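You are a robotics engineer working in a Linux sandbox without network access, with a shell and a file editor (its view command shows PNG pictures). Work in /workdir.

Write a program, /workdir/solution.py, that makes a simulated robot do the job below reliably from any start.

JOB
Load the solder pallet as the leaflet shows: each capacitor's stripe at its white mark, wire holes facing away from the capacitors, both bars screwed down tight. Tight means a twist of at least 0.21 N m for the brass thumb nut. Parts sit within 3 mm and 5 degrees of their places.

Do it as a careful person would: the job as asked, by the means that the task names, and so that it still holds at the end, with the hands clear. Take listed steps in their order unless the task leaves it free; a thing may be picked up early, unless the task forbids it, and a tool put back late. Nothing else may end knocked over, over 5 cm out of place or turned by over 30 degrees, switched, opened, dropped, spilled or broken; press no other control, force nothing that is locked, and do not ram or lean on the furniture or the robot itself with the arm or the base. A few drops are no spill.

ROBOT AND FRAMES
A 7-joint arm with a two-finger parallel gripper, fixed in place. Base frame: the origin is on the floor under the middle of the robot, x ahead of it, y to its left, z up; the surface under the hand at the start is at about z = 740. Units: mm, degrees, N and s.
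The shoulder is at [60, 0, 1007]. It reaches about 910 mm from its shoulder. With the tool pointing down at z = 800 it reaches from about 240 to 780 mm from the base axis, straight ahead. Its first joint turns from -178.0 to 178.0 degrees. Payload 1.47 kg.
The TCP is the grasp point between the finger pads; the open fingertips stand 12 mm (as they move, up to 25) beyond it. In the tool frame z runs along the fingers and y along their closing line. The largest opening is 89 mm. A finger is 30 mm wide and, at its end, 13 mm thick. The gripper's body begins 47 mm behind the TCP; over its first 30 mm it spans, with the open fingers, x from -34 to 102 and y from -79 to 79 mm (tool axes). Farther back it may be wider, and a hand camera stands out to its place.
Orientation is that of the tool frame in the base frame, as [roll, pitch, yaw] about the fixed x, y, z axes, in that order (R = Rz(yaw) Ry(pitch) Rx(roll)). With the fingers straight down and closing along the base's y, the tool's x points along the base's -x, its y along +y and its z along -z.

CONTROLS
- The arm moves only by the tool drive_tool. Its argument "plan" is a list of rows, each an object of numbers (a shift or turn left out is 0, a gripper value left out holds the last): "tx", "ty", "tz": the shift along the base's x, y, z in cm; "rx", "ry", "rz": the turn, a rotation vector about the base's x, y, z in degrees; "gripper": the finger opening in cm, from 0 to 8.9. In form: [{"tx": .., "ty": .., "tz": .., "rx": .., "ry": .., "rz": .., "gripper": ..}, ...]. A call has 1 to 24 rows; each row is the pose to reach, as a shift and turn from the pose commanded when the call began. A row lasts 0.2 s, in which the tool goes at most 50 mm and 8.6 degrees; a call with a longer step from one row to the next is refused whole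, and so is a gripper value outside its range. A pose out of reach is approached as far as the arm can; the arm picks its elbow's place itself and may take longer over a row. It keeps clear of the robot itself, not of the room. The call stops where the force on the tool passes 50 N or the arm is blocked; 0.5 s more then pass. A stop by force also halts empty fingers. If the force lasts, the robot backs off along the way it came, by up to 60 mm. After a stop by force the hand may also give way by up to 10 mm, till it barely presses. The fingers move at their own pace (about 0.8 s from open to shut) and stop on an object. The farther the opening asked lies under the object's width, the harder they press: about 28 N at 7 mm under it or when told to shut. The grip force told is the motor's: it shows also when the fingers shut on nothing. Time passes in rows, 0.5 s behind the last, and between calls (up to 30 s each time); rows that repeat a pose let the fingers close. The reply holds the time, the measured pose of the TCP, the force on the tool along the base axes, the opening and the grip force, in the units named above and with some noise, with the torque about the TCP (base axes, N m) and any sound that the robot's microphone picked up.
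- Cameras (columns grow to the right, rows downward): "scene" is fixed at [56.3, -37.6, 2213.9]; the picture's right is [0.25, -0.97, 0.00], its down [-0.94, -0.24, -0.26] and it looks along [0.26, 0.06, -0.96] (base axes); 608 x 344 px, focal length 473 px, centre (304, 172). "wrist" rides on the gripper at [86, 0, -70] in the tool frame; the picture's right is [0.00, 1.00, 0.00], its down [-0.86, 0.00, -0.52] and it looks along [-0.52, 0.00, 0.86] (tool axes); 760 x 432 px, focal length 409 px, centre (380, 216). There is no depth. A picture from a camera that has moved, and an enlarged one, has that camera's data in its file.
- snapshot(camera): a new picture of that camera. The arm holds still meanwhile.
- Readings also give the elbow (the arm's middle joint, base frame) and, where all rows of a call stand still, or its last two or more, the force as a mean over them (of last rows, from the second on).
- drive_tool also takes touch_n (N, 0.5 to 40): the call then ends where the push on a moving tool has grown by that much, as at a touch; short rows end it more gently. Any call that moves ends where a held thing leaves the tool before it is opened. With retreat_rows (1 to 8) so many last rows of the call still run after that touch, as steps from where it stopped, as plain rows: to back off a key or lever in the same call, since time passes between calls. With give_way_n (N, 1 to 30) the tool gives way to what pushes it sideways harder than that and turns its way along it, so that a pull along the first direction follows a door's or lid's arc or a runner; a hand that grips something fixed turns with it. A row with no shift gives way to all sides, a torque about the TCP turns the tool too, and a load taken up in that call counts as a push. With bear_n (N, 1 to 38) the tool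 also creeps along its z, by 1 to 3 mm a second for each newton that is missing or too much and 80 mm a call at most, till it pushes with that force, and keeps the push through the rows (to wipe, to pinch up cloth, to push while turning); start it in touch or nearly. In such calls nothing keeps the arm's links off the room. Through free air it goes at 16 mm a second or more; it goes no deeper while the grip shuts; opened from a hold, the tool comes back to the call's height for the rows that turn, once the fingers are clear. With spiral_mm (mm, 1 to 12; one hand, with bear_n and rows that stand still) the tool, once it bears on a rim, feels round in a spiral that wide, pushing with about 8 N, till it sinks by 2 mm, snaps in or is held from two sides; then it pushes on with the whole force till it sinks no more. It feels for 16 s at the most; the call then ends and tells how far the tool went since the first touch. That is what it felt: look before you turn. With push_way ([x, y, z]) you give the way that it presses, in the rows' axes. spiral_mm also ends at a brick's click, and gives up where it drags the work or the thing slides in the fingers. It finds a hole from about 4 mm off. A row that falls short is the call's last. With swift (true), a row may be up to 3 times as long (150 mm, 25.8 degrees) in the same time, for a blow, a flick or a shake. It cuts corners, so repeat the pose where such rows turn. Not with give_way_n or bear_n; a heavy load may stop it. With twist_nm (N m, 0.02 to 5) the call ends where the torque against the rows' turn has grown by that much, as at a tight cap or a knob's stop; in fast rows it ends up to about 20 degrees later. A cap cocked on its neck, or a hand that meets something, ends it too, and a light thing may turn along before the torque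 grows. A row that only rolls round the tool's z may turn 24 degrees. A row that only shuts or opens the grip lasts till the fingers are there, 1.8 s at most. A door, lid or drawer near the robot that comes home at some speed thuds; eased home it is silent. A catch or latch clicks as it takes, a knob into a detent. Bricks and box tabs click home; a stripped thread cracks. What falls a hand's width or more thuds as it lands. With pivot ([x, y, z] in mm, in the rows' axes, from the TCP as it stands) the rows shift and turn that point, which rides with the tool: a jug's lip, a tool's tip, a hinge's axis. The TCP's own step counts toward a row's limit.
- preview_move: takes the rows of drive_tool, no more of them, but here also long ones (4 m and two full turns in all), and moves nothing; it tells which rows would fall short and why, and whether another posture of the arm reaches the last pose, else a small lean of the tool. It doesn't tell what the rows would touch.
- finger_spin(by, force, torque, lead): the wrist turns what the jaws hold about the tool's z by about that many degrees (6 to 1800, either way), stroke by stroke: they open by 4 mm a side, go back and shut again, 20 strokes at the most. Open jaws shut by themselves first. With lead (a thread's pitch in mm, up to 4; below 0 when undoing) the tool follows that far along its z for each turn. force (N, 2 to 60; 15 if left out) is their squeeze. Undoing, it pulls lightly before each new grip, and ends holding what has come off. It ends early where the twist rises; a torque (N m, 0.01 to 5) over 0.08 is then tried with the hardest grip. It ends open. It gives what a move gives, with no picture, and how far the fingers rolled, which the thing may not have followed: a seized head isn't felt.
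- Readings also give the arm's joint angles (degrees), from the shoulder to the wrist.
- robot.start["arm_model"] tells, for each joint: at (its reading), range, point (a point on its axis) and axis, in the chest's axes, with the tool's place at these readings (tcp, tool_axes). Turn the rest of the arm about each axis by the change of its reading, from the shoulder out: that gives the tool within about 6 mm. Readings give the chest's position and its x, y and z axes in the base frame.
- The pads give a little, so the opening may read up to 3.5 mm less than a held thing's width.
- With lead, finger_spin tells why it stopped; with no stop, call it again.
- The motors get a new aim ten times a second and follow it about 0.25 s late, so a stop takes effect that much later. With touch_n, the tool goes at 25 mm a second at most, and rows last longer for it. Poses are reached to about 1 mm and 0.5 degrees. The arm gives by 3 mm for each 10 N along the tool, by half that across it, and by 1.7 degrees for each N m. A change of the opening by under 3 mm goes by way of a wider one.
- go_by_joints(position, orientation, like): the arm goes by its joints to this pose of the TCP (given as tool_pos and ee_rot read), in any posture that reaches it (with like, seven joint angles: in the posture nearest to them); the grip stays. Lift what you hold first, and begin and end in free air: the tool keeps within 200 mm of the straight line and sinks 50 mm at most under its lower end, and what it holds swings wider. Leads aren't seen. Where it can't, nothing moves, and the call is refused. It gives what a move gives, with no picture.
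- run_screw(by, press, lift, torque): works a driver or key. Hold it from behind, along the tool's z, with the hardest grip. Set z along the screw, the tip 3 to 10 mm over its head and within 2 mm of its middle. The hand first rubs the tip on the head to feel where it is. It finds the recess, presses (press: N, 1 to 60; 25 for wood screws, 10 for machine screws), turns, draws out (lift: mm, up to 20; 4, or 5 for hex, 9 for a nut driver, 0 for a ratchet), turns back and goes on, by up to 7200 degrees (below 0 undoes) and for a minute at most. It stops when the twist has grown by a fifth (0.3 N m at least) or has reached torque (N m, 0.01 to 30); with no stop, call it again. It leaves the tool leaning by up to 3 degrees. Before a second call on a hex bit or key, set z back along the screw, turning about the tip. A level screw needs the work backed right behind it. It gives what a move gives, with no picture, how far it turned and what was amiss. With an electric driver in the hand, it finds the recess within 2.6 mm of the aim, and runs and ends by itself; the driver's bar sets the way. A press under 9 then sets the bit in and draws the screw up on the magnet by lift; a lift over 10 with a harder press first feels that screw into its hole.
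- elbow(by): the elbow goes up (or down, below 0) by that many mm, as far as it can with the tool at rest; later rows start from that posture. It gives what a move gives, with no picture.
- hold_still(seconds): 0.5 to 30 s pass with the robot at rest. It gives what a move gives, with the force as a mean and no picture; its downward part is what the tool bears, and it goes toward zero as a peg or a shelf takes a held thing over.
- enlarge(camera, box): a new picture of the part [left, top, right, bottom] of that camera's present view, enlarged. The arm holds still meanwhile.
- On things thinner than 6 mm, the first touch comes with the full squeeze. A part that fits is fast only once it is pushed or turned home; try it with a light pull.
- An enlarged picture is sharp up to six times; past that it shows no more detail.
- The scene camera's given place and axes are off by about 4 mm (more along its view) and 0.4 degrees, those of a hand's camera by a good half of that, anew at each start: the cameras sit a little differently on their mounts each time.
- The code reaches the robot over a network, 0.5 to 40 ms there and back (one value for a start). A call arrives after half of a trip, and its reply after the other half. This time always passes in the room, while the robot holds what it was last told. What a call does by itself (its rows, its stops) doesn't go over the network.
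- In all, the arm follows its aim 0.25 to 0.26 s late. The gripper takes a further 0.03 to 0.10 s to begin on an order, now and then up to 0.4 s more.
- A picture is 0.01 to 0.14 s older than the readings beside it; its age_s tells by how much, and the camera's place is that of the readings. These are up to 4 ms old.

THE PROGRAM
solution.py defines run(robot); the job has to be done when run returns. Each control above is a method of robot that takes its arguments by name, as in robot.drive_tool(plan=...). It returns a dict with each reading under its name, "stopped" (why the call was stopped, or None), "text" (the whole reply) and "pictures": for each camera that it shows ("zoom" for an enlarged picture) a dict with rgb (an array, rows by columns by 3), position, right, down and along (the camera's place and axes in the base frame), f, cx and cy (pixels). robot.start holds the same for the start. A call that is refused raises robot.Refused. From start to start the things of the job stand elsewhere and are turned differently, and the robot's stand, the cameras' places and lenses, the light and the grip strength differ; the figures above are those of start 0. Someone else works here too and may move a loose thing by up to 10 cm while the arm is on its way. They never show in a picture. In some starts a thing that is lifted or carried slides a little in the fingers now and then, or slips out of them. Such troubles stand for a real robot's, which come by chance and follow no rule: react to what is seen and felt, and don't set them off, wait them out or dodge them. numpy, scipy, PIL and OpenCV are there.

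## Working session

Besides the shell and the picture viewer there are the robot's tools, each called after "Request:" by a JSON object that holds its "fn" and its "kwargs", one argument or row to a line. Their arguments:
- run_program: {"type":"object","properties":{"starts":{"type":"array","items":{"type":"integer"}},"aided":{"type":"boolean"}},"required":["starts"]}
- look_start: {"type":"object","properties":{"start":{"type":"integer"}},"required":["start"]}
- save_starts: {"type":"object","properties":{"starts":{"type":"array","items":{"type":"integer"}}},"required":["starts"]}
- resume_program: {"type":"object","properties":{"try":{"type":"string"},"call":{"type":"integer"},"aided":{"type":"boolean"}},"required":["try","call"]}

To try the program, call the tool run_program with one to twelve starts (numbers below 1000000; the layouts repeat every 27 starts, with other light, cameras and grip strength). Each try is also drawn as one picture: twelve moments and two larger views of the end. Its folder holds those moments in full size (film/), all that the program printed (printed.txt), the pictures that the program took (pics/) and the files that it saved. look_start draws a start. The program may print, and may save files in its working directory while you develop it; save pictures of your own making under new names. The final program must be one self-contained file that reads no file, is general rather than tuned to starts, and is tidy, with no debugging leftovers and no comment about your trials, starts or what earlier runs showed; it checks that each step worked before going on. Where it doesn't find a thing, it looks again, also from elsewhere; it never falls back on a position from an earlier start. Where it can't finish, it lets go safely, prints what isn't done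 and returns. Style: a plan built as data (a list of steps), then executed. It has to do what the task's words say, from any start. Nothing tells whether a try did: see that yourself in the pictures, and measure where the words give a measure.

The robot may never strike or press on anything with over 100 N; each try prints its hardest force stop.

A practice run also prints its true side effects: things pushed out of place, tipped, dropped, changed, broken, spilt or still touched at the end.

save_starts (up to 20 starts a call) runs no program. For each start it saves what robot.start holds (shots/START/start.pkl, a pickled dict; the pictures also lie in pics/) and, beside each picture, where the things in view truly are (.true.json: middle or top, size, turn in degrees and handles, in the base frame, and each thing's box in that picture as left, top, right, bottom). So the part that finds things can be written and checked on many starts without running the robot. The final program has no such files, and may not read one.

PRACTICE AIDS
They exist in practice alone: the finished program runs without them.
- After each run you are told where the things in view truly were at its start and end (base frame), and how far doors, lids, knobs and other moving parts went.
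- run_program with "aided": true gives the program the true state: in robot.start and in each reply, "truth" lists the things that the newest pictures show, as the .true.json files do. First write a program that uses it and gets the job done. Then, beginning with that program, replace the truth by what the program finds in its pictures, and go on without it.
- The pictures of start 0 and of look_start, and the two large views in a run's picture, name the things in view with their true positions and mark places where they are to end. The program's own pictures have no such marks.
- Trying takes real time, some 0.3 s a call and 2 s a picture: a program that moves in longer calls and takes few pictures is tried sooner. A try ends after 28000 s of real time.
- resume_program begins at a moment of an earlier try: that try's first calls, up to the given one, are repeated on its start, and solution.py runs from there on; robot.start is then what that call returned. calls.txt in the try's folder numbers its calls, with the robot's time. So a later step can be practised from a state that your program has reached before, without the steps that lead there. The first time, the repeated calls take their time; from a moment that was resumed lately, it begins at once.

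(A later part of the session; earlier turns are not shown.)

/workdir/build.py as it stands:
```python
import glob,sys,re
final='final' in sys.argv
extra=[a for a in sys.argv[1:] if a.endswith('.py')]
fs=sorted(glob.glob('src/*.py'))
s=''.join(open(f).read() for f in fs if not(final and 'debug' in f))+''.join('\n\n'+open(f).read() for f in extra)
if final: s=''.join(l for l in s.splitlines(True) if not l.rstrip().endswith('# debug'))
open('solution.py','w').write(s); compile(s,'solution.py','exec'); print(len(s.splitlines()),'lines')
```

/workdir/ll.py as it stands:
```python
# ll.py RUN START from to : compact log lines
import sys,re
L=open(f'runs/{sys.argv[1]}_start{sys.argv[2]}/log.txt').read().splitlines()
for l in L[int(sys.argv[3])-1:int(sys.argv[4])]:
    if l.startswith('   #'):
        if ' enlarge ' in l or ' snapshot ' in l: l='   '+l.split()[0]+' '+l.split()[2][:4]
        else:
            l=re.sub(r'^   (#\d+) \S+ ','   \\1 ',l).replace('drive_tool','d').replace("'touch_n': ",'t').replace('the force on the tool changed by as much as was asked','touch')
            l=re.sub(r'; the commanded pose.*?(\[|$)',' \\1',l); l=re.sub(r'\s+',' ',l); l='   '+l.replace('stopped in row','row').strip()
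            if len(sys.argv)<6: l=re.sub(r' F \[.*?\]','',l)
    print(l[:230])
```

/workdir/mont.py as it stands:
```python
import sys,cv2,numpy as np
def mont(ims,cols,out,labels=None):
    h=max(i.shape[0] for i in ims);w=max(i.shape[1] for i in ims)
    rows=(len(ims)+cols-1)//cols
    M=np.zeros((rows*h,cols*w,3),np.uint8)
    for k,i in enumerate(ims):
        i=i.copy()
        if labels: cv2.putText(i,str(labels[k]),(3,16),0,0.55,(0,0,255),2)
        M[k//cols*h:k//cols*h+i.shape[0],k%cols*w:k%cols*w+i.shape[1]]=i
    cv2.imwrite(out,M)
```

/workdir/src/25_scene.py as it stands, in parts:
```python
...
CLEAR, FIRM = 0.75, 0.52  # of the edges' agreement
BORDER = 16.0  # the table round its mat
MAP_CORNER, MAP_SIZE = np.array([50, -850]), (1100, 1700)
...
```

```bash
cd /workdir && sed -i 's/BORDER = 16.0/BORDER = 18.0/' src/25_scene.py; ls runs/026_start122/film; python -c "
import cv2; print(cv2.imread('runs/026_start122/film.png').shape)"; python ll.py 026 124 58 70 | cut -c1-190;  python ll.py 026 128 642 662 | cut -c1-190
```

```text
00_0s.png
01_40s.png
02_100s.png
03_143s.png
04_208s.png
05_297s.png
06_411s.png
07_572s.png
08_784s.png
09_965s.png
10_1136s.png
11_1343s.png
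(1000, 1280, 3)
  sits the far left pocket [-159.28 -308.64  -11.  ] [-0.   -0.   -1.47]
  move 0.21 26.20 (323.4 -222.8 776.1 | -91.5 lean 0.0) -> (482.8 85.8 787.1 | -90.0 lean 0.0)
   #27 d 8 (325.3 -221.7 794.2 | -91.5 lean 0.3) gap 34.00 q [-16 -4 -24 154 -3 29 53]
   #28 d 3 (323.2 -222.5 794.4 | -91.5 lean 0.3) gap 34.00 q [-16 -4 -24 155 -3 29 53]
   #29 d 5 {t6} (322.6 -222.6 775.6 | -91.5 lean 0.2) gap 34.00 q [-16 0 -24 155 0 25 51]
   #30 d 2 (322.6 -222.6 775.6 | -91.5 lean 0.3) gap 25.80 q [-16 0 -24 155 1 25 51]
   #31 enla
  in hand 0.81 [-0.11  0.19  0.12] [ 0.    0.   -0.04]
   #32 d 3 (322.5 -222.2 782.8 | -91.5 lean 0.3) gap 25.80 q [-16 -2 -25 155 -1 26 52]
   #33 d 22 (482.6 84.4 805.9 | -89.8 lean 0.2) gap 25.80 q [ 4 8 7 137 -2 35 102]
   #34 enla
  hold 0.81 0.82 0.19 [-0.09 -0.03  0.18] [ 0.   -0.16  0.  ] was [ 1.    0.   -0.   -2.82  0.   -1.   -0.    0.3  -0.    0.   -1.   35.73]
   #35 snap
  examine terminal block 0.87 (433.9 331.3 752.0 | -88.6 lean 0.0) free -0.01 (433.6 331.0 752.3 | -88.3 lean 1.1) rival 0.56
  sits the far right board [-74.05 368.65  -0.6 ] [ 0.   -0.    1.32]
  move 0.81 14 (433.9 331.3 785.3 | -88.6 lean 0.0) -> (508.0 -37.4 785.9 | -90.0 lean 0.0)
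   #409 d 8 (432.6 332.5 800.1 | -88.5 lean 0.0) gap 21.70 q [ 35 20 7 121 -4 39 133]
   #410 d 3 (434.4 330.4 800.9 | -88.5 lean 0.0) gap 21.70 q [ 35 20 7 122 -4 39 132]
   #411 d 3 (433.5 331.7 802.2 | -88.5 lean 0.0) gap 21.70 q [ 35 20 7 121 -4 39 133]
   #412 d 3 (433.4 331.7 801.1 | -88.5 lean 0.0) gap 21.70 q [ 35 20 7 121 -4 39 133]
   #413 d 3 (434.4 330.5 800.8 | -88.5 lean 0.0) gap 21.70 q [ 35 20 7 122 -4 39 132]
   #414 d 3 (433.5 331.4 802.0 | -88.5 lean 0.0) gap 21.70 q [ 35 20 7 121 -4 39 133]
   #415 d 4 {t6} (433.5 331.6 786.3 | -88.5 lean 0.0) gap 21.70 q [ 35 22 6 122 -4 37 133]
   #416 d 2 (433.4 331.5 786.2 | -88.5 lean 0.0) gap 14.00 q [ 35 22 6 122 -4 37 133]
   #417 enla
  in hand 0.88 [0.02 0.07 0.2 ] [ 0.   -0.    0.12]
   #418 d 3 (434.0 331.3 794.3 | -88.5 lean 0.0) gap 14.00 q [ 35 21 7 122 -4 38 133]
   #419 d 23 (507.9 -37.4 807.0 | -90.1 lean 0.2) gap 14.00 q [ 8 12 -12 132 4 36 83]
   #420 enla
  hold 0.91 0.91 0.09 [-0.16 -0.03  0.25] [-0.   0.2  0. ] was [ 1.    0.    0.    0.28  0.   -1.    0.    0.07  0.   -0.   -1.   34.4 ]
   #421 snap
  carrier 0.89 [-0.17 -0.36] -0.30
   #422 d 2 (507.9 -37.4 805.2 | -90.1 lean 0.2) gap 14.00 q [ 8 12 -12 132 4 36 82]
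   #423 d 3 {t6} (507.1 -37.5 793.1 | -90.1 lean 0.3) gap 14.00 q [ 7 13 -12 133 5 34 81]
```

```bash
cd /workdir && python ll.py 026 124 112 136 | cut -c1-150;  python ll.py 026 128 1003 1030 | cut -c1-150; cat > ends.py <<'EOF'
# ends.py RUN: montage of the last wrist views
import sys,glob,cv2
from mont import mont
ds=sorted(glob.glob(f'runs/{sys.argv[1]}_start*'),key=lambda d:int(d.split('start')[1]))
ims=[cv2.imread(d+'/film.png')[618:980,640:1280] for d in ds]
mont(ims,3,'view/a.png',[d.split('start')[1] for d in ds])
EOF
python ends.py 026
```

```text
  move 0.02 26.20 (337.6 -396.2 776.1 | -93.2 lean 0.0) -> (370.9 85.8 787.1 | -90.0 lean 0.0)
   #61 d 14 (338.6 -397.0 836.3 | -93.0 lean 0.2) gap 60.40 q [-31 14 -24 124 8 44 32]
   #62 enla
  examine board 0.84 (337.9 -393.5 740.0 | -93.4 lean 0.0) free 0.00 (338.0 -393.3 739.8 | -93.5 lean 0.5) rival 0.00
  sits the near left pocket [ -33.01 -482.24  -11.  ] [ 0.    0.   -3.38]
  move 0.00 26.20 (337.7 -396.5 776.1 | -93.4 lean 0.0) -> (370.9 85.8 787.1 | -90.0 lean 0.0)
   #63 d 8 (336.5 -394.9 794.4 | -93.5 lean 0.3) gap 34.40 q [-33 19 -23 125 13 38 29]
   #64 d 3 (337.8 -396.2 794.3 | -93.5 lean 0.3) gap 34.40 q [-33 20 -23 125 13 38 29]
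   #65 d 5 {t6} (337.4 -396.3 776.5 | -93.4 lean 0.3) gap 34.40 q [-33 22 -22 125 14 35 28]
   #66 d 2 (337.5 -396.3 776.5 | -93.4 lean 0.3) gap 18.40 q [-33 22 -22 125 14 35 28]
   #67 d 2 (337.5 -396.3 776.5 | -93.4 lean 0.3) gap 34.30 q [-33 22 -22 125 14 35 28]
TROUBLE the fingers did not shut on the board
   #68 d 2 (338.1 -396.0 820.1 | -93.5 lean 0.3) gap 34.30 q [-32 16 -24 124 10 41 31]
   #69 d 11 (353.1 -358.2 967.4 | -114.8 lean 31.3) gap 88.80 q [-14 -6 -24 128 -40 57 100]
   #70 snap
   #71 d 23 (300.5 -398.8 964.0 | 5.1 lean 30.9) gap 88.80 q [ 14 -34 -77 131 -6 46 -65]
   #72 snap
  gone board (337.9 -393.5 740.0 | -93.4 lean 0.0)
  blob board [ 316. -327.] 0.86 (310.3 -298.2 740.0 | -92.1 lean 0.0)
  move 0.46 26.20 (310.2 -301.2 776.1 | 87.9 lean 0.0) -> (370.9 85.8 787.1 | 90.0 lean 0.0)
   #73 d 2 (300.2 -398.8 1020.9 | 5.2 lean 30.9) gap 88.80 q [ 11 -36 -70 125 -7 55 -61]
   #74 d 2 (275.7 -360.8 1019.9 | 5.1 lean 31.0) gap 88.80 q [ -1 -42 -60 133 -10 56 -59]
   #75 go_by_joints 0 {'position': [276.89669116271324, -359.66070867230786, 1020.0], 'like': [-58.907536538393025, -11.146137423634173, -0.0, 120.051
   #76 d 24 (310.2 -300.6 836.3 | 88.1 lean 0.4) gap 59.90 q [ -39 -2 -11 143 -1 39 -138]
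   #77 d 1 (310.2 -300.7 836.5 | 88.1 lean 0.4) gap 59.90 q [ -39 -2 -11 143 -1 39 -138]
STEP put a thumb nut on the right stud cpu 92.01
  move 0.01 27.40 (698.0 -190.1 772.1 | 45.0 lean 0.0) -> (476.8 39.2 833.7 | -44.9 lean 0.0)
   #645 d 15 (696.7 -189.6 830.7 | 44.7 lean 0.2) gap 59.80 q [-16 47 0 71 0 62 -61]
   #646 enla
  examine thumb nut 0.82 (697.4 -190.7 740.0 | -0.0 lean 0.0) free 0.00 (697.5 -190.5 740.1 | -0.0 lean 0.6) rival 0.38
  sits the right stud [ 220.54 -229.86  -61.6 ] [ 0. -0. -0.]
  move 0.00 27.40 (697.4 -190.7 772.1 | 45.0 lean 0.0) -> (476.8 39.2 833.7 | -44.9 lean 0.0)
   #647 d 8 (697.6 -191.1 787.4 | 45.2 lean 0.3) gap 35.50 q [-17 50 0 72 0 58 -62]
   #648 d 4 {t6} (698.4 -191.3 772.2 | 45.2 lean 0.3) gap 35.50 q [-17 52 0 72 0 56 -62]
   #649 d 2 (698.4 -191.2 772.2 | 45.2 lean 0.3) gap 19.60 q [-17 52 0 72 0 56 -62]
   #650 d 2 (698.4 -191.2 772.2 | 45.2 lean 0.3) gap 35.70 q [-17 52 0 72 0 56 -62]
TROUBLE the fingers did not shut on the thumb nut
   #651 d 3 (698.0 -191.1 822.6 | 45.2 lean 0.3) gap 35.70 q [-17 48 0 71 0 62 -62]
   #652 d 22 (684.4 -152.6 964.6 | -76.7 lean 31.2) gap 88.60 q [ 24 31 -38 89 -13 54 76]
   #653 snap
   #654 elbow 0 {'by': 300} (684.7 -152.3 964.8 | -76.7 lean 31.2) gap 88.60 q [ 18 29 -29 89 -19 55 79]
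   #655 d 23 (664.3 -215.5 966.1 | 43.2 lean 31.1) gap 88.60 q [-35 26 8 88 31 58 -86]
   #656 snap
  follow True 0.88 [ 0.28 -1.24] -0.05
  gone thumb nut (697.4 -190.7 740.0 | -0.0 lean 0.0)
  blob thumb nut [ 647. -188.] 0.79 (645.6 -187.7 740.0 | 0.0 lean 0.0)
  move 0.16 27.40 (645.6 -187.7 772.1 | 45.0 lean 0.0) -> (476.8 39.2 833.7 | -44.9 lean 0.0)
   #657 d 10 (644.9 -188.1 833.1 | 45.0 lean 0.3) gap 59.80 q [-16 36 -2 89 2 55 -64]
   #658 enla
  examine thumb nut 0.83 (645.4 -187.6 740.0 | -0.0 lean 0.0) free 0.00 (645.6 -187.5 740.1 | -0.0 lean 0.6) rival 0.39
  sits the right stud [ 168.57 -226.8   -61.6 ] [ 0. -0. -0.]
  move 0.00 27.40 (645.4 -187.6 772.1 | 45.0 lean 0.0) -> (476.8 39.2 833.7 | -44.9 lean 0.0)
   #659 d 8 (645.0 -187.5 788.3 | 45.0 lean 0.2) gap 34.90 q [-16 40 -2 91 2 49 -64]
```

View /workdir/view/a.png

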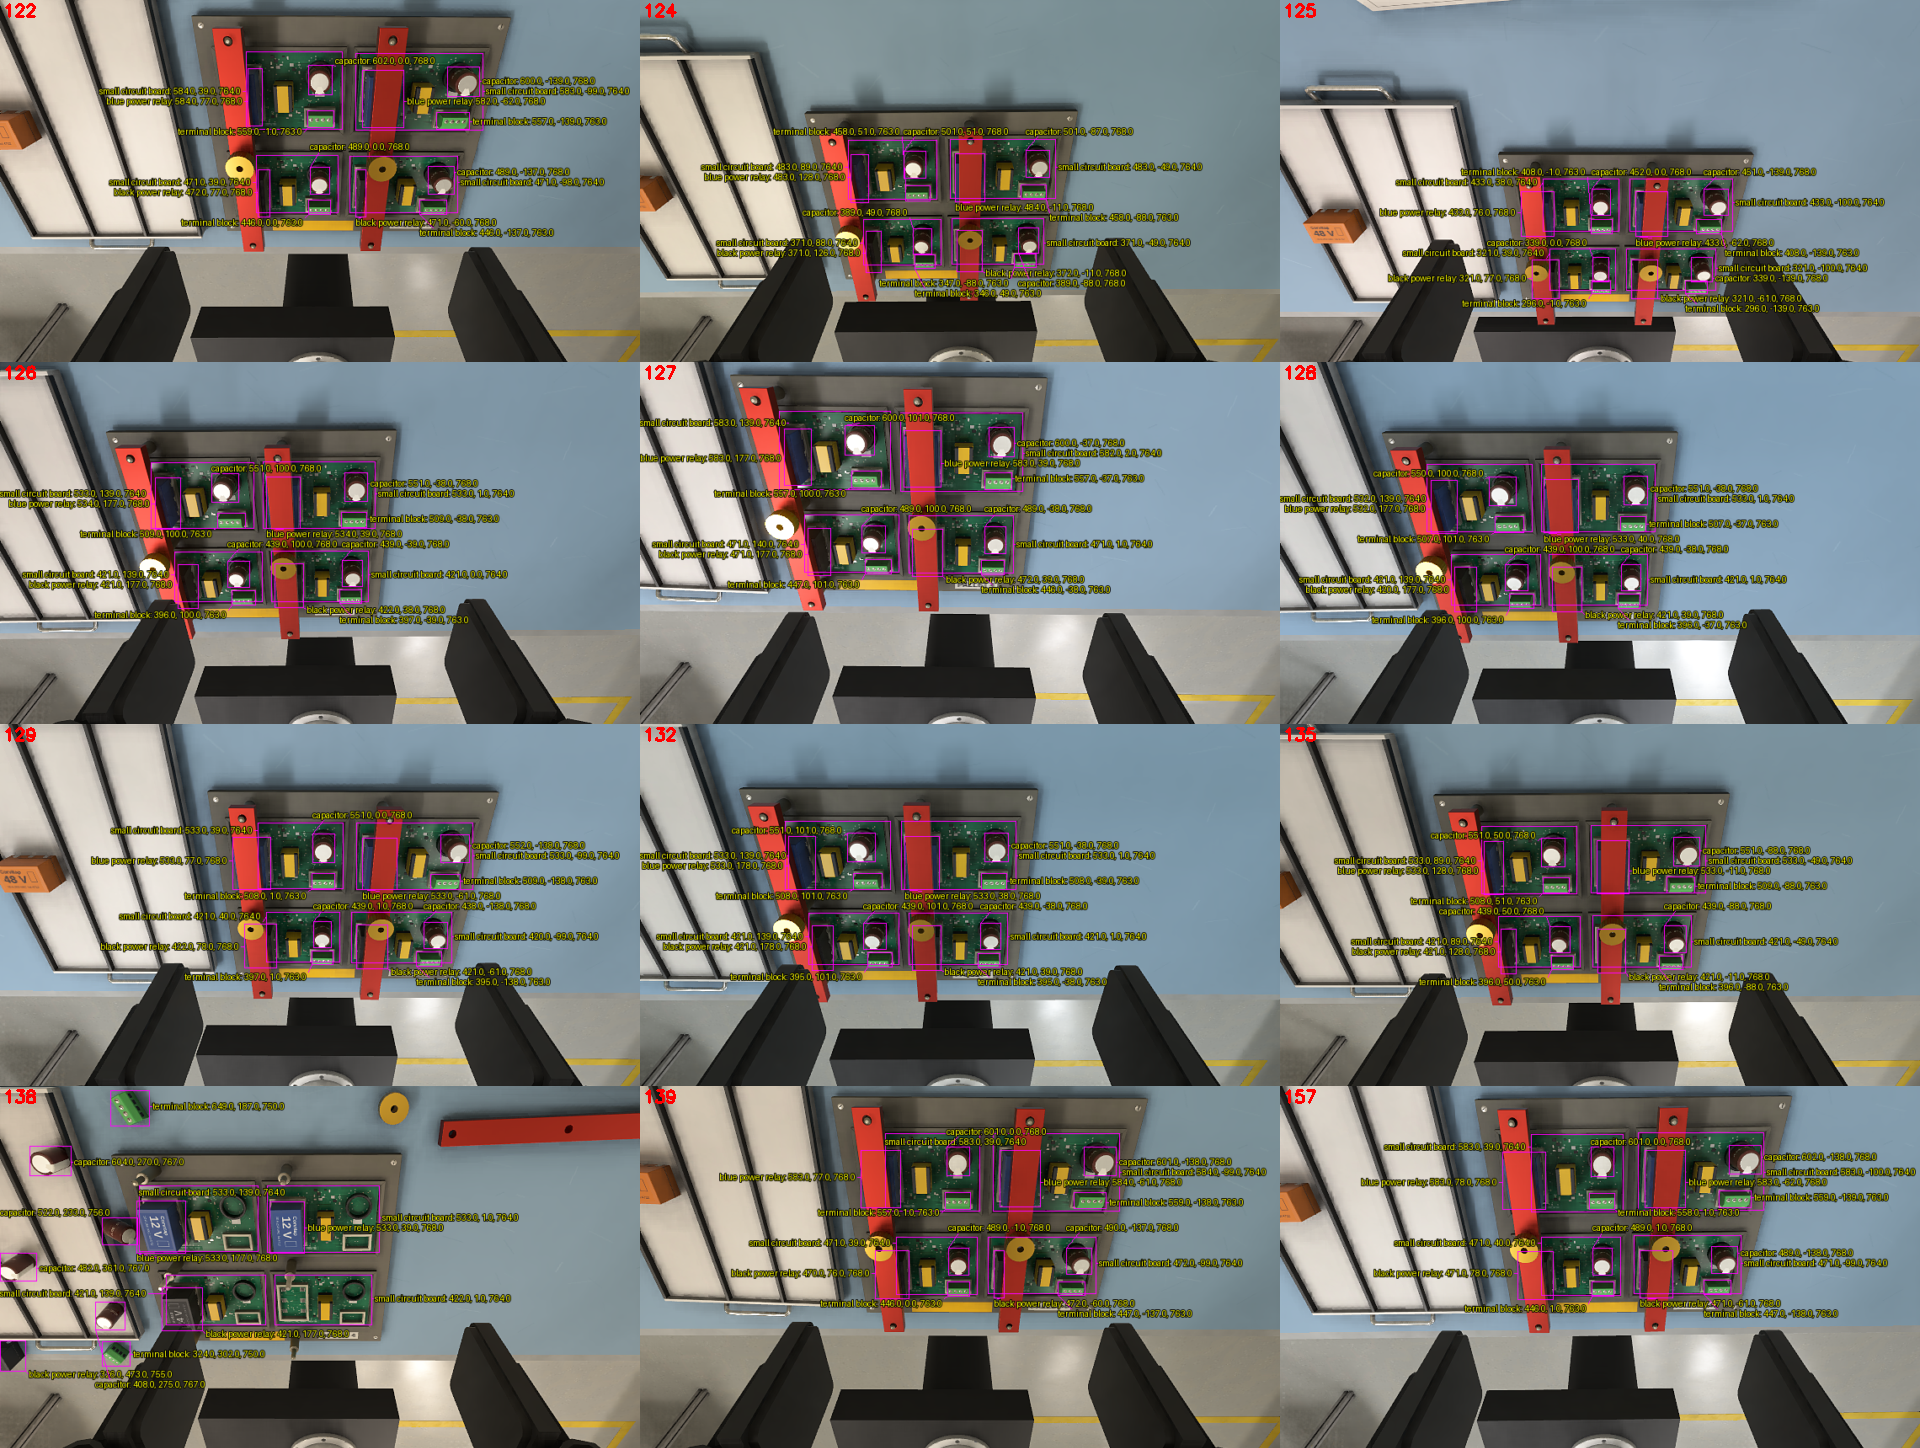

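```bash
cd /workdir && python build.py && python chk.py | grep -v "unused local"
```

```text
2093 lines
unused {'run', '_pickle'}
unused methods set()
```

Request:
{"fn": "run_program", "kwargs": {
  "starts": [140,141,143,145,147,148,150,152,158,160,163,165]
}}

```text
start 140: the program ran to its end; ended at 1473 s after 713 calls; force stops 0; side effects: none; picture: runs/027_start140/film.png
truly, at the start (base frame, mm): small circuit board middle [369.0, -529.0, 753.0], turned 77.0 degrees; small circuit board middle [382.0, -331.0, 753.0], turned -95.0 degrees; small circuit board middle [505.0, -479.0, 753.0], turned -94.0 degrees; small circuit board middle [496.0, -328.0, 753.0], turned -93.0 degrees; blue power relay middle [605.0, 360.0, 755.0], turned -114.0 degrees; blue power relay middle [733.0, 292.0, 755.0], turned -17.0 degrees; black power relay middle [432.0, 346.0, 755.0], turned 163.0 degrees; black power relay middle [708.0, 220.0, 755.0], turned 84.0 degrees; capacitor middle [597.0, 201.0, 767.0], turned -70.0 degrees; capacitor middle [543.0, 131.0, 767.0], turned -94.0 degrees; capacitor middle [439.0, 122.0, 767.0], turned -48.0 degrees; capacitor middle [329.0, 110.0, 755.0], turned 122.0 degrees; terminal block middle [341.0, 321.0, 750.0], turned 37.0 degrees; terminal block middle [386.0, 191.0, 762.0], turned 165.0 degrees; terminal block middle [649.0, 61.0, 750.0], turned 34.0 degrees; terminal block middle [384.0, 150.0, 762.0], turned -21.0 degrees
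truly, at the end (base frame, mm): small circuit board middle [421.0, -149.0, 764.0], turned -90.0 degrees; small circuit board middle [533.0, -150.0, 764.0], turned -90.0 degrees; small circuit board middle [421.0, -11.0, 764.0], turned -90.0 degrees; small circuit board middle [533.0, -12.0, 764.0], turned -90.0 degrees; blue power relay middle [534.0, -112.0, 768.0], turned 90.0 degrees; blue power relay middle [533.0, 27.0, 768.0], turned 90.0 degrees; black power relay middle [421.0, -112.0, 768.0], turned -90.0 degrees; black power relay middle [421.0, 27.0, 768.0], turned -90.0 degrees; capacitor middle [439.0, -50.0, 768.0], turned -92.0 degrees; capacitor middle [551.0, -188.0, 768.0], turned -90.0 degrees; capacitor middle [551.0, -51.0, 768.0], turned -90.0 degrees; capacitor middle [438.0, -189.0, 768.0], turned -90.0 degrees; terminal block middle [396.0, -188.0, 763.0], turned -90.0 degrees; terminal block middle [396.0, -50.0, 763.0], turned -90.0 degrees; terminal block middle [509.0, -51.0, 763.0], turned -90.0 degrees; terminal block middle [508.0, -189.0, 763.0], turned -91.0 degrees

start 141: the program ran to its end; ended at 1356 s after 654 calls; force stops 0; side effects: none; picture: runs/027_start141/film.png
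truly, at the start (base frame, mm): small circuit board middle [328.0, -293.0, 753.0], turned -85.0 degrees; small circuit board middle [330.0, -113.0, 753.0], turned -86.0 degrees; small circuit board middle [443.0, -278.0, 753.0], turned -101.0 degrees; small circuit board middle [443.0, -124.0, 753.0], turned -83.0 degrees; blue power relay middle [267.0, 462.0, 755.0], turned -34.0 degrees; blue power relay middle [616.0, 574.0, 755.0], turned 103.0 degrees; black power relay middle [337.0, 554.0, 755.0], turned -87.0 degrees; black power relay middle [673.0, 514.0, 755.0], turned 119.0 degrees; capacitor middle [574.0, 383.0, 767.0], turned -60.0 degrees; capacitor middle [481.0, 397.0, 767.0], turned -125.0 degrees; capacitor middle [420.0, 397.0, 767.0], turned -30.0 degrees; capacitor middle [325.0, 400.0, 767.0], turned -115.0 degrees; terminal block middle [261.0, 524.0, 750.0], turned -67.0 degrees; terminal block middle [532.0, 337.0, 762.0], turned 132.0 degrees; terminal block middle [664.0, 126.0, 750.0], turned -169.0 degrees; terminal block middle [687.0, 421.0, 750.0], turned -125.0 degrees
truly, at the end (base frame, mm): small circuit board middle [371.0, 51.0, 764.0], turned -90.0 degrees; small circuit board middle [482.0, 50.0, 764.0], turned -90.0 degrees; small circuit board middle [371.0, 189.0, 764.0], turned -90.0 degrees; small circuit board middle [483.0, 189.0, 764.0], turned -90.0 degrees; blue power relay middle [483.0, 227.0, 768.0], turned 90.0 degrees; blue power relay middle [482.0, 89.0, 768.0], turned -90.0 degrees; black power relay middle [371.0, 226.0, 768.0], turned 90.0 degrees; black power relay middle [371.0, 89.0, 768.0], turned -90.0 degrees; capacitor middle [389.0, 12.0, 768.0], turned -90.0 degrees; capacitor middle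 [500.0, 12.0, 768.0], turned -90.0 degrees; capacitor middle [501.0, 150.0, 768.0], turned -90.0 degrees; capacitor middle [389.0, 149.0, 768.0], turned -90.0 degrees; terminal block middle [346.0, 12.0, 763.0], turned -90.0 degrees; terminal block middle [457.0, 11.0, 763.0], turned -90.0 degrees; terminal block middle [458.0, 150.0, 763.0], turned -90.0 degrees; terminal block middle [346.0, 149.0, 763.0], turned -90.0 degrees

start 143: the program ran to its end; ended at 1387 s after 704 calls; force stops 0; side effects: none; picture: runs/027_start143/film.png
truly, at the start (base frame, mm): small circuit board middle [427.0, -483.0, 753.0], turned -112.0 degrees; small circuit board middle [424.0, -301.0, 753.0], turned -92.0 degrees; small circuit board middle [557.0, -442.0, 753.0], turned -96.0 degrees; small circuit board middle [533.0, -277.0, 753.0], turned -91.0 degrees; blue power relay middle [510.0, 431.0, 755.0], turned -20.0 degrees; blue power relay middle [391.0, 407.0, 755.0], turned -6.0 degrees; black power relay middle [497.0, 332.0, 767.0], turned 180.0 degrees; black power relay middle [776.0, 367.0, 755.0], turned 90.0 degrees; capacitor middle [717.0, 138.0, 755.0], turned 36.0 degrees; capacitor middle [604.0, 239.0, 767.0], turned -68.0 degrees; capacitor middle [525.0, 248.0, 767.0], turned -99.0 degrees; capacitor middle [448.0, 183.0, 767.0], turned 113.0 degrees; terminal block middle [684.0, 263.0, 762.0], turned 114.0 degrees; terminal block middle [688.0, 180.0, 762.0], turned 28.0 degrees; terminal block middle [568.0, 408.0, 750.0], turned -103.0 degrees; terminal block middle [707.0, -39.0, 750.0], turned 119.0 degrees
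truly, at the end (base frame, mm): small circuit board middle [471.0, 39.0, 764.0], turned -90.0 degrees; small circuit board middle [583.0, -99.0, 764.0], turned -90.0 degrees; small circuit board middle [471.0, -100.0, 764.0], turned -90.0 degrees; small circuit board middle [583.0, 39.0, 764.0], turned -90.0 degrees; blue power relay middle [584.0, -61.0, 768.0], turned 90.0 degrees; blue power relay middle [584.0, 77.0, 768.0], turned 90.0 degrees; black power relay middle [471.0, 77.0, 768.0], turned 90.0 degrees; black power relay middle [471.0, -61.0, 768.0], turned -90.0 degrees; capacitor middle [601.0, -138.0, 768.0], turned -90.0 degrees; capacitor middle [490.0, -139.0, 768.0], turned -90.0 degrees; capacitor middle [489.0, 0.0, 768.0], turned -90.0 degrees; capacitor middle [602.0, 0.0, 768.0], turned -91.0 degrees; terminal block middle [446.0, -1.0, 763.0], turned -90.0 degrees; terminal block middle [559.0, -138.0, 763.0], turned -90.0 degrees; terminal block middle [446.0, -139.0, 763.0], turned -90.0 degrees; terminal block middle [558.0, 0.0, 763.0], turned -90.0 degrees

start 145: the program ran to its end; ended at 1333 s after 650 calls; force stops 0; side effects: none; picture: runs/027_start145/film.png
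truly, at the start (base frame, mm): small circuit board middle [334.0, -287.0, 753.0], turned -89.0 degrees; small circuit board middle [312.0, -117.0, 753.0], turned -88.0 degrees; small circuit board middle [474.0, -288.0, 753.0], turned -80.0 degrees; small circuit board middle [440.0, -125.0, 753.0], turned -103.0 degrees; blue power relay middle [290.0, 551.0, 755.0], turned -98.0 degrees; blue power relay middle [644.0, 304.0, 755.0], turned 84.0 degrees; black power relay middle [418.0, 559.0, 755.0], turned 23.0 degrees; black power relay middle [540.0, 563.0, 755.0], turned -107.0 degrees; capacitor middle [553.0, 411.0, 767.0], turned -70.0 degrees; capacitor middle [492.0, 411.0, 767.0], turned -125.0 degrees; capacitor middle [407.0, 421.0, 767.0], turned 91.0 degrees; capacitor middle [322.0, 424.0, 767.0], turned 122.0 degrees; terminal block middle [281.0, 334.0, 750.0], turned 106.0 degrees; terminal block middle [653.0, 380.0, 750.0], turned 177.0 degrees; terminal block middle [649.0, 136.0, 750.0], turned -143.0 degrees; terminal block middle [275.0, 251.0, 750.0], turned -105.0 degrees
truly, at the end (base frame, mm): small circuit board middle [371.0, 51.0, 764.0], turned -90.0 degrees; small circuit board middle [483.0, 51.0, 764.0], turned -90.0 degrees; small circuit board middle [371.0, 190.0, 764.0], turned -90.0 degrees; small circuit board middle [483.0, 190.0, 764.0], turned -90.0 degrees; blue power relay middle [483.0, 89.0, 768.0], turned 90.0 degrees; blue power relay middle [484.0, 227.0, 768.0], turned -90.0 degrees; black power relay middle [372.0, 228.0, 768.0], turned -90.0 degrees; black power relay middle [372.0, 89.0, 768.0], turned 90.0 degrees; capacitor middle [390.0, 151.0, 768.0], turned -90.0 degrees; capacitor middle [501.0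, 151.0, 768.0], turned -90.0 degrees; capacitor middle [502.0, 12.0, 768.0], turned -89.0 degrees; capacitor middle [389.0, 12.0, 768.0], turned -91.0 degrees; terminal block middle [346.0, 12.0, 763.0], turned -90.0 degrees; terminal block middle [347.0, 151.0, 763.0], turned -90.0 degrees; terminal block middle [458.0, 11.0, 763.0], turned -90.0 degrees; terminal block middle [459.0, 151.0, 763.0], turned -90.0 degrees

start 147: the program ran to its end; ended at 1247 s after 590 calls; force stops 0; side effects: none; picture: runs/027_start147/film.png
truly, at the start (base frame, mm): small circuit board middle [371.0, -313.0, 753.0], turned -89.0 degrees; small circuit board middle [388.0, -171.0, 753.0], turned -87.0 degrees; small circuit board middle [480.0, -323.0, 753.0], turned -94.0 degrees; small circuit board middle [498.0, -172.0, 753.0], turned -83.0 degrees; blue power relay middle [456.0, 529.0, 755.0], turned 146.0 degrees; blue power relay middle [590.0, 524.0, 755.0], turned 150.0 degrees; black power relay middle [379.0, 508.0, 755.0], turned -20.0 degrees; black power relay middle [627.0, 289.0, 767.0], turned 71.0 degrees; capacitor middle [596.0, 356.0, 767.0], turned 28.0 degrees; capacitor middle [546.0, 358.0, 767.0], turned -126.0 degrees; capacitor middle [458.0, 302.0, 767.0], turned -159.0 degrees; capacitor middle [334.0, 297.0, 755.0], turned 98.0 degrees; terminal block middle [442.0, 420.0, 762.0], turned -152.0 degrees; terminal block middle [699.0, 294.0, 750.0], turned 138.0 degrees; terminal block middle [321.0, 251.0, 750.0], turned -47.0 degrees; terminal block middle [699.0, 191.0, 750.0], turned -74.0 degrees
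truly, at the end (base frame, mm): small circuit board middle [420.0, 0.0, 764.0], turned -90.0 degrees; small circuit board middle [533.0, 1.0, 764.0], turned -90.0 degrees; small circuit board middle [420.0, 139.0, 764.0], turned -90.0 degrees; small circuit board middle [533.0, 139.0, 764.0], turned -90.0 degrees; blue power relay middle [533.0, 177.0, 768.0], turned -90.0 degrees; blue power relay middle [533.0, 39.0, 768.0], turned -90.0 degrees; black power relay middle [420.0, 38.0, 768.0], turned 90.0 degrees; black power relay middle [420.0, 177.0, 768.0], turned -90.0 degrees; capacitor middle [438.0, -39.0, 768.0], turned -91.0 degrees; capacitor middle [438.0, 101.0, 768.0], turned -90.0 degrees; capacitor middle [550.0, 100.0, 768.0], turned -90.0 degrees; capacitor middle [551.0, -38.0, 768.0], turned -90.0 degrees; terminal block middle [395.0, -39.0, 763.0], turned -90.0 degrees; terminal block middle [395.0, 101.0, 763.0], turned -90.0 degrees; terminal block middle [507.0, 100.0, 763.0], turned -91.0 degrees; terminal block middle [508.0, -38.0, 763.0], turned -90.0 degrees

start 148: the program ran to its end; ended at 1277 s after 614 calls; force stops 0; side effects: none; picture: runs/027_start148/film.png
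truly, at the start (base frame, mm): small circuit board middle [371.0, -490.0, 753.0], turned 79.0 degrees; small circuit board middle [382.0, -335.0, 753.0], turned -77.0 degrees; small circuit board middle [508.0, -510.0, 753.0], turned -87.0 degrees; small circuit board middle [501.0, -316.0, 753.0], turned -90.0 degrees; blue power relay middle [389.0, 373.0, 755.0], turned 43.0 degrees; blue power relay middle [705.0, 75.0, 755.0], turned -41.0 degrees; black power relay middle [451.0, 284.0, 767.0], turned -180.0 degrees; black power relay middle [510.0, 353.0, 755.0], turned -93.0 degrees; capacitor middle [583.0, 281.0, 767.0], turned -105.0 degrees; capacitor middle [560.0, 209.0, 767.0], turned 12.0 degrees; capacitor middle [510.0, 198.0, 767.0], turned 155.0 degrees; capacitor middle [420.0, 142.0, 767.0], turned -92.0 degrees; terminal block middle [309.0, 206.0, 750.0], turned -85.0 degrees; terminal block middle [686.0, 300.0, 750.0], turned 13.0 degrees; terminal block middle [613.0, 350.0, 750.0], turned -51.0 degrees; terminal block middle [488.0, 153.0, 762.0], turned -72.0 degrees
truly, at the end (base frame, mm): small circuit board middle [533.0, -150.0, 764.0], turned -90.0 degrees; small circuit board middle [534.0, -11.0, 764.0], turned -90.0 degrees; small circuit board middle [420.0, -12.0, 764.0], turned -90.0 degrees; small circuit board middle [420.0, -149.0, 764.0], turned -90.0 degrees; blue power relay middle [533.0, -111.0, 768.0], turned -90.0 degrees; blue power relay middle [534.0, 26.0, 768.0], turned 90.0 degrees; black power relay middle [420.0, 27.0, 768.0], turned 90.0 degrees; black power relay middle [420.0, -111.0, 768.0], turned 89.0 degrees; capacitor middle [438.0, -188.0, 768.0], turned -91.0 degrees; capacitor middle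 [439.0, -50.0, 768.0], turned -90.0 degrees; capacitor middle [551.0, -189.0, 768.0], turned -91.0 degrees; capacitor middle [551.0, -51.0, 768.0], turned -90.0 degrees; terminal block middle [508.0, -188.0, 763.0], turned -90.0 degrees; terminal block middle [395.0, -51.0, 763.0], turned -89.0 degrees; terminal block middle [395.0, -187.0, 763.0], turned -90.0 degrees; terminal block middle [509.0, -50.0, 763.0], turned -90.0 degrees

start 150: the program ran to its end; ended at 1413 s after 719 calls; force stops 0; side effects: none; picture: runs/027_start150/film.png
truly, at the start (base frame, mm): small circuit board middle [410.0, -271.0, 753.0], turned 93.0 degrees; small circuit board middle [411.0, -117.0, 753.0], turned -89.0 degrees; small circuit board middle [551.0, -270.0, 753.0], turned -94.0 degrees; small circuit board middle [538.0, -115.0, 753.0], turned -92.0 degrees; blue power relay middle [395.0, 553.0, 755.0], turned -60.0 degrees; blue power relay middle [706.0, 234.0, 755.0], turned -164.0 degrees; black power relay middle [784.0, 395.0, 755.0], turned -85.0 degrees; black power relay middle [742.0, 330.0, 755.0], turned -129.0 degrees; capacitor middle [629.0, 403.0, 767.0], turned -110.0 degrees; capacitor middle [597.0, 349.0, 767.0], turned -49.0 degrees; capacitor middle [455.0, 414.0, 767.0], turned -136.0 degrees; capacitor middle [411.0, 371.0, 767.0], turned 66.0 degrees; terminal block middle [474.0, 582.0, 750.0], turned 171.0 degrees; terminal block middle [554.0, 326.0, 762.0], turned -115.0 degrees; terminal block middle [422.0, 283.0, 747.0], turned 179.0 degrees; terminal block middle [590.0, 567.0, 750.0], turned 142.0 degrees
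truly, at the end (base frame, mm): small circuit board middle [471.0, 52.0, 764.0], turned -90.0 degrees; small circuit board middle [583.0, 51.0, 764.0], turned -90.0 degrees; small circuit board middle [470.0, 190.0, 764.0], turned -90.0 degrees; small circuit board middle [583.0, 190.0, 764.0], turned -90.0 degrees; blue power relay middle [583.0, 90.0, 768.0], turned 90.0 degrees; blue power relay middle [583.0, 228.0, 768.0], turned 90.0 degrees; black power relay middle [471.0, 89.0, 768.0], turned 90.0 degrees; black power relay middle [470.0, 228.0, 768.0], turned 90.0 degrees; capacitor middle [488.0, 151.0, 768.0], turned -89.0 degrees; capacitor middle [602.0, 151.0, 768.0], turned -90.0 degrees; capacitor middle [489.0, 13.0, 768.0], turned -91.0 degrees; capacitor middle [601.0, 13.0, 768.0], turned -90.0 degrees; terminal block middle [446.0, 13.0, 763.0], turned -90.0 degrees; terminal block middle [558.0, 12.0, 763.0], turned -90.0 degrees; terminal block middle [559.0, 151.0, 763.0], turned -90.0 degrees; terminal block middle [445.0, 151.0, 763.0], turned -90.0 degrees

start 152: the program ran to its end; ended at 1284 s after 654 calls; force stops 0; side effects: none; picture: runs/027_start152/film.png
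truly, at the start (base frame, mm): small circuit board middle [287.0, -417.0, 753.0], turned -91.0 degrees; small circuit board middle [265.0, -269.0, 753.0], turned -100.0 degrees; small circuit board middle [399.0, -428.0, 753.0], turned -79.0 degrees; small circuit board middle [382.0, -265.0, 753.0], turned -81.0 degrees; blue power relay middle [461.0, 407.0, 755.0], turned -103.0 degrees; blue power relay middle [502.0, 328.0, 767.0], turned 107.0 degrees; black power relay middle [531.0, 404.0, 755.0], turned 165.0 degrees; black power relay middle [626.0, 281.0, 755.0], turned 163.0 degrees; capacitor middle [604.0, 216.0, 755.0], turned 18.0 degrees; capacitor middle [438.0, 278.0, 767.0], turned 76.0 degrees; capacitor middle [379.0, 280.0, 767.0], turned 12.0 degrees; capacitor middle [321.0, 261.0, 767.0], turned -100.0 degrees; terminal block middle [620.0, 78.0, 750.0], turned -152.0 degrees; terminal block middle [351.0, 421.0, 750.0], turned -108.0 degrees; terminal block middle [215.0, 45.0, 750.0], turned -95.0 degrees; terminal block middle [228.0, 378.0, 750.0], turned -180.0 degrees
truly, at the end (base frame, mm): small circuit board middle [321.0, 39.0, 764.0], turned -90.0 degrees; small circuit board middle [433.0, -99.0, 764.0], turned -90.0 degrees; small circuit board middle [321.0, -99.0, 764.0], turned -90.0 degrees; small circuit board middle [432.0, 39.0, 764.0], turned -90.0 degrees; blue power relay middle [434.0, -62.0, 768.0], turned 90.0 degrees; blue power relay middle [432.0, 77.0, 768.0], turned -89.0 degrees; black power relay middle [321.0, -61.0, 768.0], turned -90.0 degrees; black power relay middle [321.0, 77.0, 768.0], turned -90.0 degrees; capacitor middle [339.0, -138.0, 768.0], turned -90.0 degrees; capacitor middle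 [340.0, 0.0, 768.0], turned -90.0 degrees; capacitor middle [451.0, -139.0, 768.0], turned -89.0 degrees; capacitor middle [450.0, 0.0, 768.0], turned -90.0 degrees; terminal block middle [409.0, -139.0, 763.0], turned -90.0 degrees; terminal block middle [297.0, -138.0, 763.0], turned -90.0 degrees; terminal block middle [407.0, -1.0, 763.0], turned -89.0 degrees; terminal block middle [297.0, -1.0, 763.0], turned -90.0 degrees

start 158: the program ran to its end; ended at 5106 s after 2353 calls; force stops 0; side effects: none; picture: runs/027_start158/film.png
truly, at the start (base frame, mm): small circuit board middle [330.0, -366.0, 753.0], turned -91.0 degrees; small circuit board middle [311.0, -209.0, 753.0], turned -96.0 degrees; small circuit board middle [451.0, -389.0, 753.0], turned -102.0 degrees; small circuit board middle [444.0, -239.0, 753.0], turned -102.0 degrees; blue power relay middle [515.0, 457.0, 755.0], turned -152.0 degrees; blue power relay middle [439.0, 244.0, 767.0], turned -15.0 degrees; black power relay middle [281.0, 421.0, 755.0], turned -18.0 degrees; black power relay middle [432.0, 468.0, 755.0], turned -172.0 degrees; capacitor middle [636.0, 208.0, 755.0], turned -86.0 degrees; capacitor middle [592.0, 305.0, 767.0], turned -74.0 degrees; capacitor middle [547.0, 293.0, 767.0], turned -89.0 degrees; capacitor middle [370.0, 311.0, 767.0], turned -100.0 degrees; terminal block middle [585.0, 159.0, 750.0], turned -46.0 degrees; terminal block middle [375.0, 460.0, 750.0], turned -55.0 degrees; terminal block middle [577.0, 480.0, 750.0], turned -105.0 degrees; terminal block middle [348.0, 388.0, 762.0], turned 43.0 degrees
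truly, at the end (base frame, mm): small circuit board middle [406.0, 56.0, 770.0], turned -104.0 degrees; small circuit board middle [496.0, 79.0, 764.0], turned -88.0 degrees; small circuit board middle [388.0, -63.0, 764.0], turned -88.0 degrees; small circuit board middle [500.0, -58.0, 764.0], turned -88.0 degrees; blue power relay middle [498.0, -20.0, 768.0], turned 92.0 degrees; blue power relay middle [495.0, 117.0, 768.0], turned 92.0 degrees; black power relay middle [404.0, 96.0, 781.0], turned 76.0 degrees; black power relay middle [387.0, -25.0, 768.0], turned 92.0 degrees; capacitor middle [515.0, 41.0, 768.0], turned -88.0 degrees; capacitor middle [399.0, 34.0, 774.0], turned -169.0 degrees; capacitor middle [519.0, -97.0, 768.0], turned -87.0 degrees; capacitor middle [408.0, -101.0, 768.0], turned -88.0 degrees; terminal block middle [472.0, 39.0, 763.0], turned -88.0 degrees; terminal block middle [451.0, -281.0, 747.0], turned 54.0 degrees; terminal block middle [354.0, 39.0, 761.0], turned -104.0 degrees; terminal block middle [476.0, -97.0, 763.0], turned -89.0 degrees
Stopped: no terminal block could be put on the near right board.
Not done: put a terminal block on the near right board; check the parts on the boards; put a bar on the left posts; put a bar on the right posts; put a thumb nut on the left stud; screw down the nut on the left stud; put a thumb nut on the right stud; screw down the nut on the right stud; check the parts beside the bars; take the hand away.

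start 160: the program ran to its end; ended at 1491 s after 745 calls; force stops 0; side effects: none; picture: runs/027_start160/film.png
truly, at the start (base frame, mm): small circuit board middle [339.0, -348.0, 753.0], turned -93.0 degrees; small circuit board middle [334.0, -170.0, 753.0], turned -85.0 degrees; small circuit board middle [445.0, -354.0, 753.0], turned -90.0 degrees; small circuit board middle [444.0, -181.0, 753.0], turned -86.0 degrees; blue power relay middle [374.0, 526.0, 755.0], turned 131.0 degrees; blue power relay middle [660.0, 442.0, 755.0], turned -86.0 degrees; black power relay middle [375.0, 349.0, 767.0], turned 149.0 degrees; black power relay middle [544.0, 417.0, 767.0], turned -10.0 degrees; capacitor middle [555.0, 337.0, 767.0], turned 35.0 degrees; capacitor middle [501.0, 353.0, 767.0], turned -124.0 degrees; capacitor middle [433.0, 298.0, 767.0], turned 24.0 degrees; capacitor middle [301.0, 282.0, 755.0], turned -99.0 degrees; terminal block middle [578.0, 60.0, 750.0], turned 94.0 degrees; terminal block middle [263.0, -5.0, 750.0], turned -39.0 degrees; terminal block middle [641.0, 286.0, 750.0], turned -13.0 degrees; terminal block middle [651.0, 67.0, 750.0], turned 26.0 degrees
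truly, at the end (base frame, mm): small circuit board middle [371.0, 1.0, 764.0], turned -90.0 degrees; small circuit board middle [484.0, 1.0, 764.0], turned -90.0 degrees; small circuit board middle [371.0, 139.0, 764.0], turned -90.0 degrees; small circuit board middle [483.0, 139.0, 764.0], turned -90.0 degrees; blue power relay middle [483.0, 178.0, 768.0], turned -90.0 degrees; blue power relay middle [484.0, 39.0, 768.0], turned -89.0 degrees; black power relay middle [371.0, 177.0, 768.0], turned -90.0 degrees; black power relay middle [371.0, 39.0, 768.0], turned 91.0 degrees; capacitor middle [389.0, -38.0, 768.0], turned -89.0 degrees; capacitor middle [390.0, 100.0, 768.0], turned -89.0 degrees; capacitor middle [501.0, 101.0, 768.0], turned -90.0 degrees; capacitor middle [502.0, -38.0, 768.0], turned -90.0 degrees; terminal block middle [458.0, 101.0, 763.0], turned -90.0 degrees; terminal block middle [459.0, -37.0, 763.0], turned -90.0 degrees; terminal block middle [346.0, -38.0, 763.0], turned -89.0 degrees; terminal block middle [347.0, 100.0, 763.0], turned -90.0 degrees

start 163: the program ran to its end; ended at 1740 s after 863 calls; force stops 0; side effects: none; picture: runs/027_start163/film.png
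truly, at the start (base frame, mm): small circuit board middle [414.0, -513.0, 753.0], turned 101.0 degrees; small circuit board middle [422.0, -289.0, 753.0], turned -97.0 degrees; small circuit board middle [528.0, -436.0, 753.0], turned 93.0 degrees; small circuit board middle [848.0, -340.0, 753.0], turned -95.0 degrees; blue power relay middle [363.0, 358.0, 755.0], turned -5.0 degrees; blue power relay middle [513.0, 433.0, 755.0], turned 125.0 degrees; black power relay middle [665.0, 431.0, 755.0], turned -154.0 degrees; black power relay middle [668.0, 349.0, 767.0], turned 80.0 degrees; capacitor middle [760.0, 327.0, 755.0], turned -116.0 degrees; capacitor middle [576.0, 263.0, 767.0], turned -127.0 degrees; capacitor middle [507.0, 343.0, 767.0], turned 88.0 degrees; capacitor middle [487.0, 278.0, 767.0], turned -155.0 degrees; terminal block middle [695.0, 48.0, 750.0], turned -170.0 degrees; terminal block middle [458.0, 358.0, 762.0], turned -151.0 degrees; terminal block middle [706.0, 112.0, 750.0], turned -53.0 degrees; terminal block middle [744.0, -65.0, 750.0], turned 59.0 degrees
truly, at the end (base frame, mm): small circuit board middle [470.0, -98.0, 764.0], turned -90.0 degrees; small circuit board middle [583.0, 39.0, 764.0], turned -90.0 degrees; small circuit board middle [582.0, -99.0, 764.0], turned -90.0 degrees; small circuit board middle [471.0, 39.0, 764.0], turned -90.0 degrees; blue power relay middle [582.0, -62.0, 768.0], turned 90.0 degrees; blue power relay middle [583.0, 76.0, 768.0], turned -90.0 degrees; black power relay middle [470.0, -60.0, 768.0], turned 90.0 degrees; black power relay middle [471.0, 77.0, 768.0], turned -90.0 degrees; capacitor middle [488.0, -137.0, 768.0], turned -90.0 degrees; capacitor middle [601.0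, -1.0, 768.0], turned -90.0 degrees; capacitor middle [490.0, 0.0, 768.0], turned -89.0 degrees; capacitor middle [600.0, -139.0, 768.0], turned -90.0 degrees; terminal block middle [559.0, -1.0, 763.0], turned -90.0 degrees; terminal block middle [445.0, -137.0, 763.0], turned -90.0 degrees; terminal block middle [446.0, 0.0, 763.0], turned -90.0 degrees; terminal block middle [557.0, -139.0, 763.0], turned -90.0 degrees

start 165: the program ran to its end; ended at 1452 s after 755 calls; force stops 0; side effects: none; picture: runs/027_start165/film.png
truly, at the start (base frame, mm): small circuit board middle [366.0, -437.0, 753.0], turned -93.0 degrees; small circuit board middle [376.0, -219.0, 753.0], turned -102.0 degrees; small circuit board middle [541.0, -366.0, 753.0], turned -88.0 degrees; small circuit board middle [538.0, -168.0, 753.0], turned -91.0 degrees; blue power relay middle [414.0, 426.0, 767.0], turned -85.0 degrees; blue power relay middle [734.0, 331.0, 755.0], turned -140.0 degrees; black power relay middle [326.0, 473.0, 755.0], turned 177.0 degrees; black power relay middle [534.0, 532.0, 755.0], turned 20.0 degrees; capacitor middle [604.0, 270.0, 767.0], turned -26.0 degrees; capacitor middle [522.0, 233.0, 756.0], turned -68.0 degrees; capacitor middle [481.0, 361.0, 767.0], turned -30.0 degrees; capacitor middle [408.0, 275.0, 767.0], turned -89.0 degrees; terminal block middle [649.0, 187.0, 750.0], turned 23.0 degrees; terminal block middle [465.0, 510.0, 750.0], turned 24.0 degrees; terminal block middle [634.0, 509.0, 750.0], turned 152.0 degrees; terminal block middle [324.0, 302.0, 750.0], turned 35.0 degrees
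truly, at the end (base frame, mm): small circuit board middle [421.0, 1.0, 764.0], turned -90.0 degrees; small circuit board middle [533.0, 1.0, 764.0], turned -90.0 degrees; small circuit board middle [421.0, 139.0, 764.0], turned -90.0 degrees; small circuit board middle [533.0, 139.0, 764.0], turned -90.0 degrees; blue power relay middle [533.0, 178.0, 768.0], turned 90.0 degrees; blue power relay middle [533.0, 39.0, 768.0], turned 90.0 degrees; black power relay middle [420.0, 177.0, 768.0], turned 90.0 degrees; black power relay middle [421.0, 39.0, 768.0], turned -90.0 degrees; capacitor middle [551.0, -39.0, 768.0], turned -91.0 degrees; capacitor middle [439.0, -38.0, 768.0], turned -90.0 degrees; capacitor middle [439.0, 101.0, 768.0], turned -89.0 degrees; capacitor middle [552.0, 101.0, 768.0], turned -90.0 degrees; terminal block middle [509.0, 100.0, 763.0], turned -90.0 degrees; terminal block middle [396.0, 100.0, 763.0], turned -89.0 degrees; terminal block middle [396.0, -38.0, 763.0], turned -90.0 degrees; terminal block middle [508.0, -39.0, 763.0], turned -90.0 degrees
```

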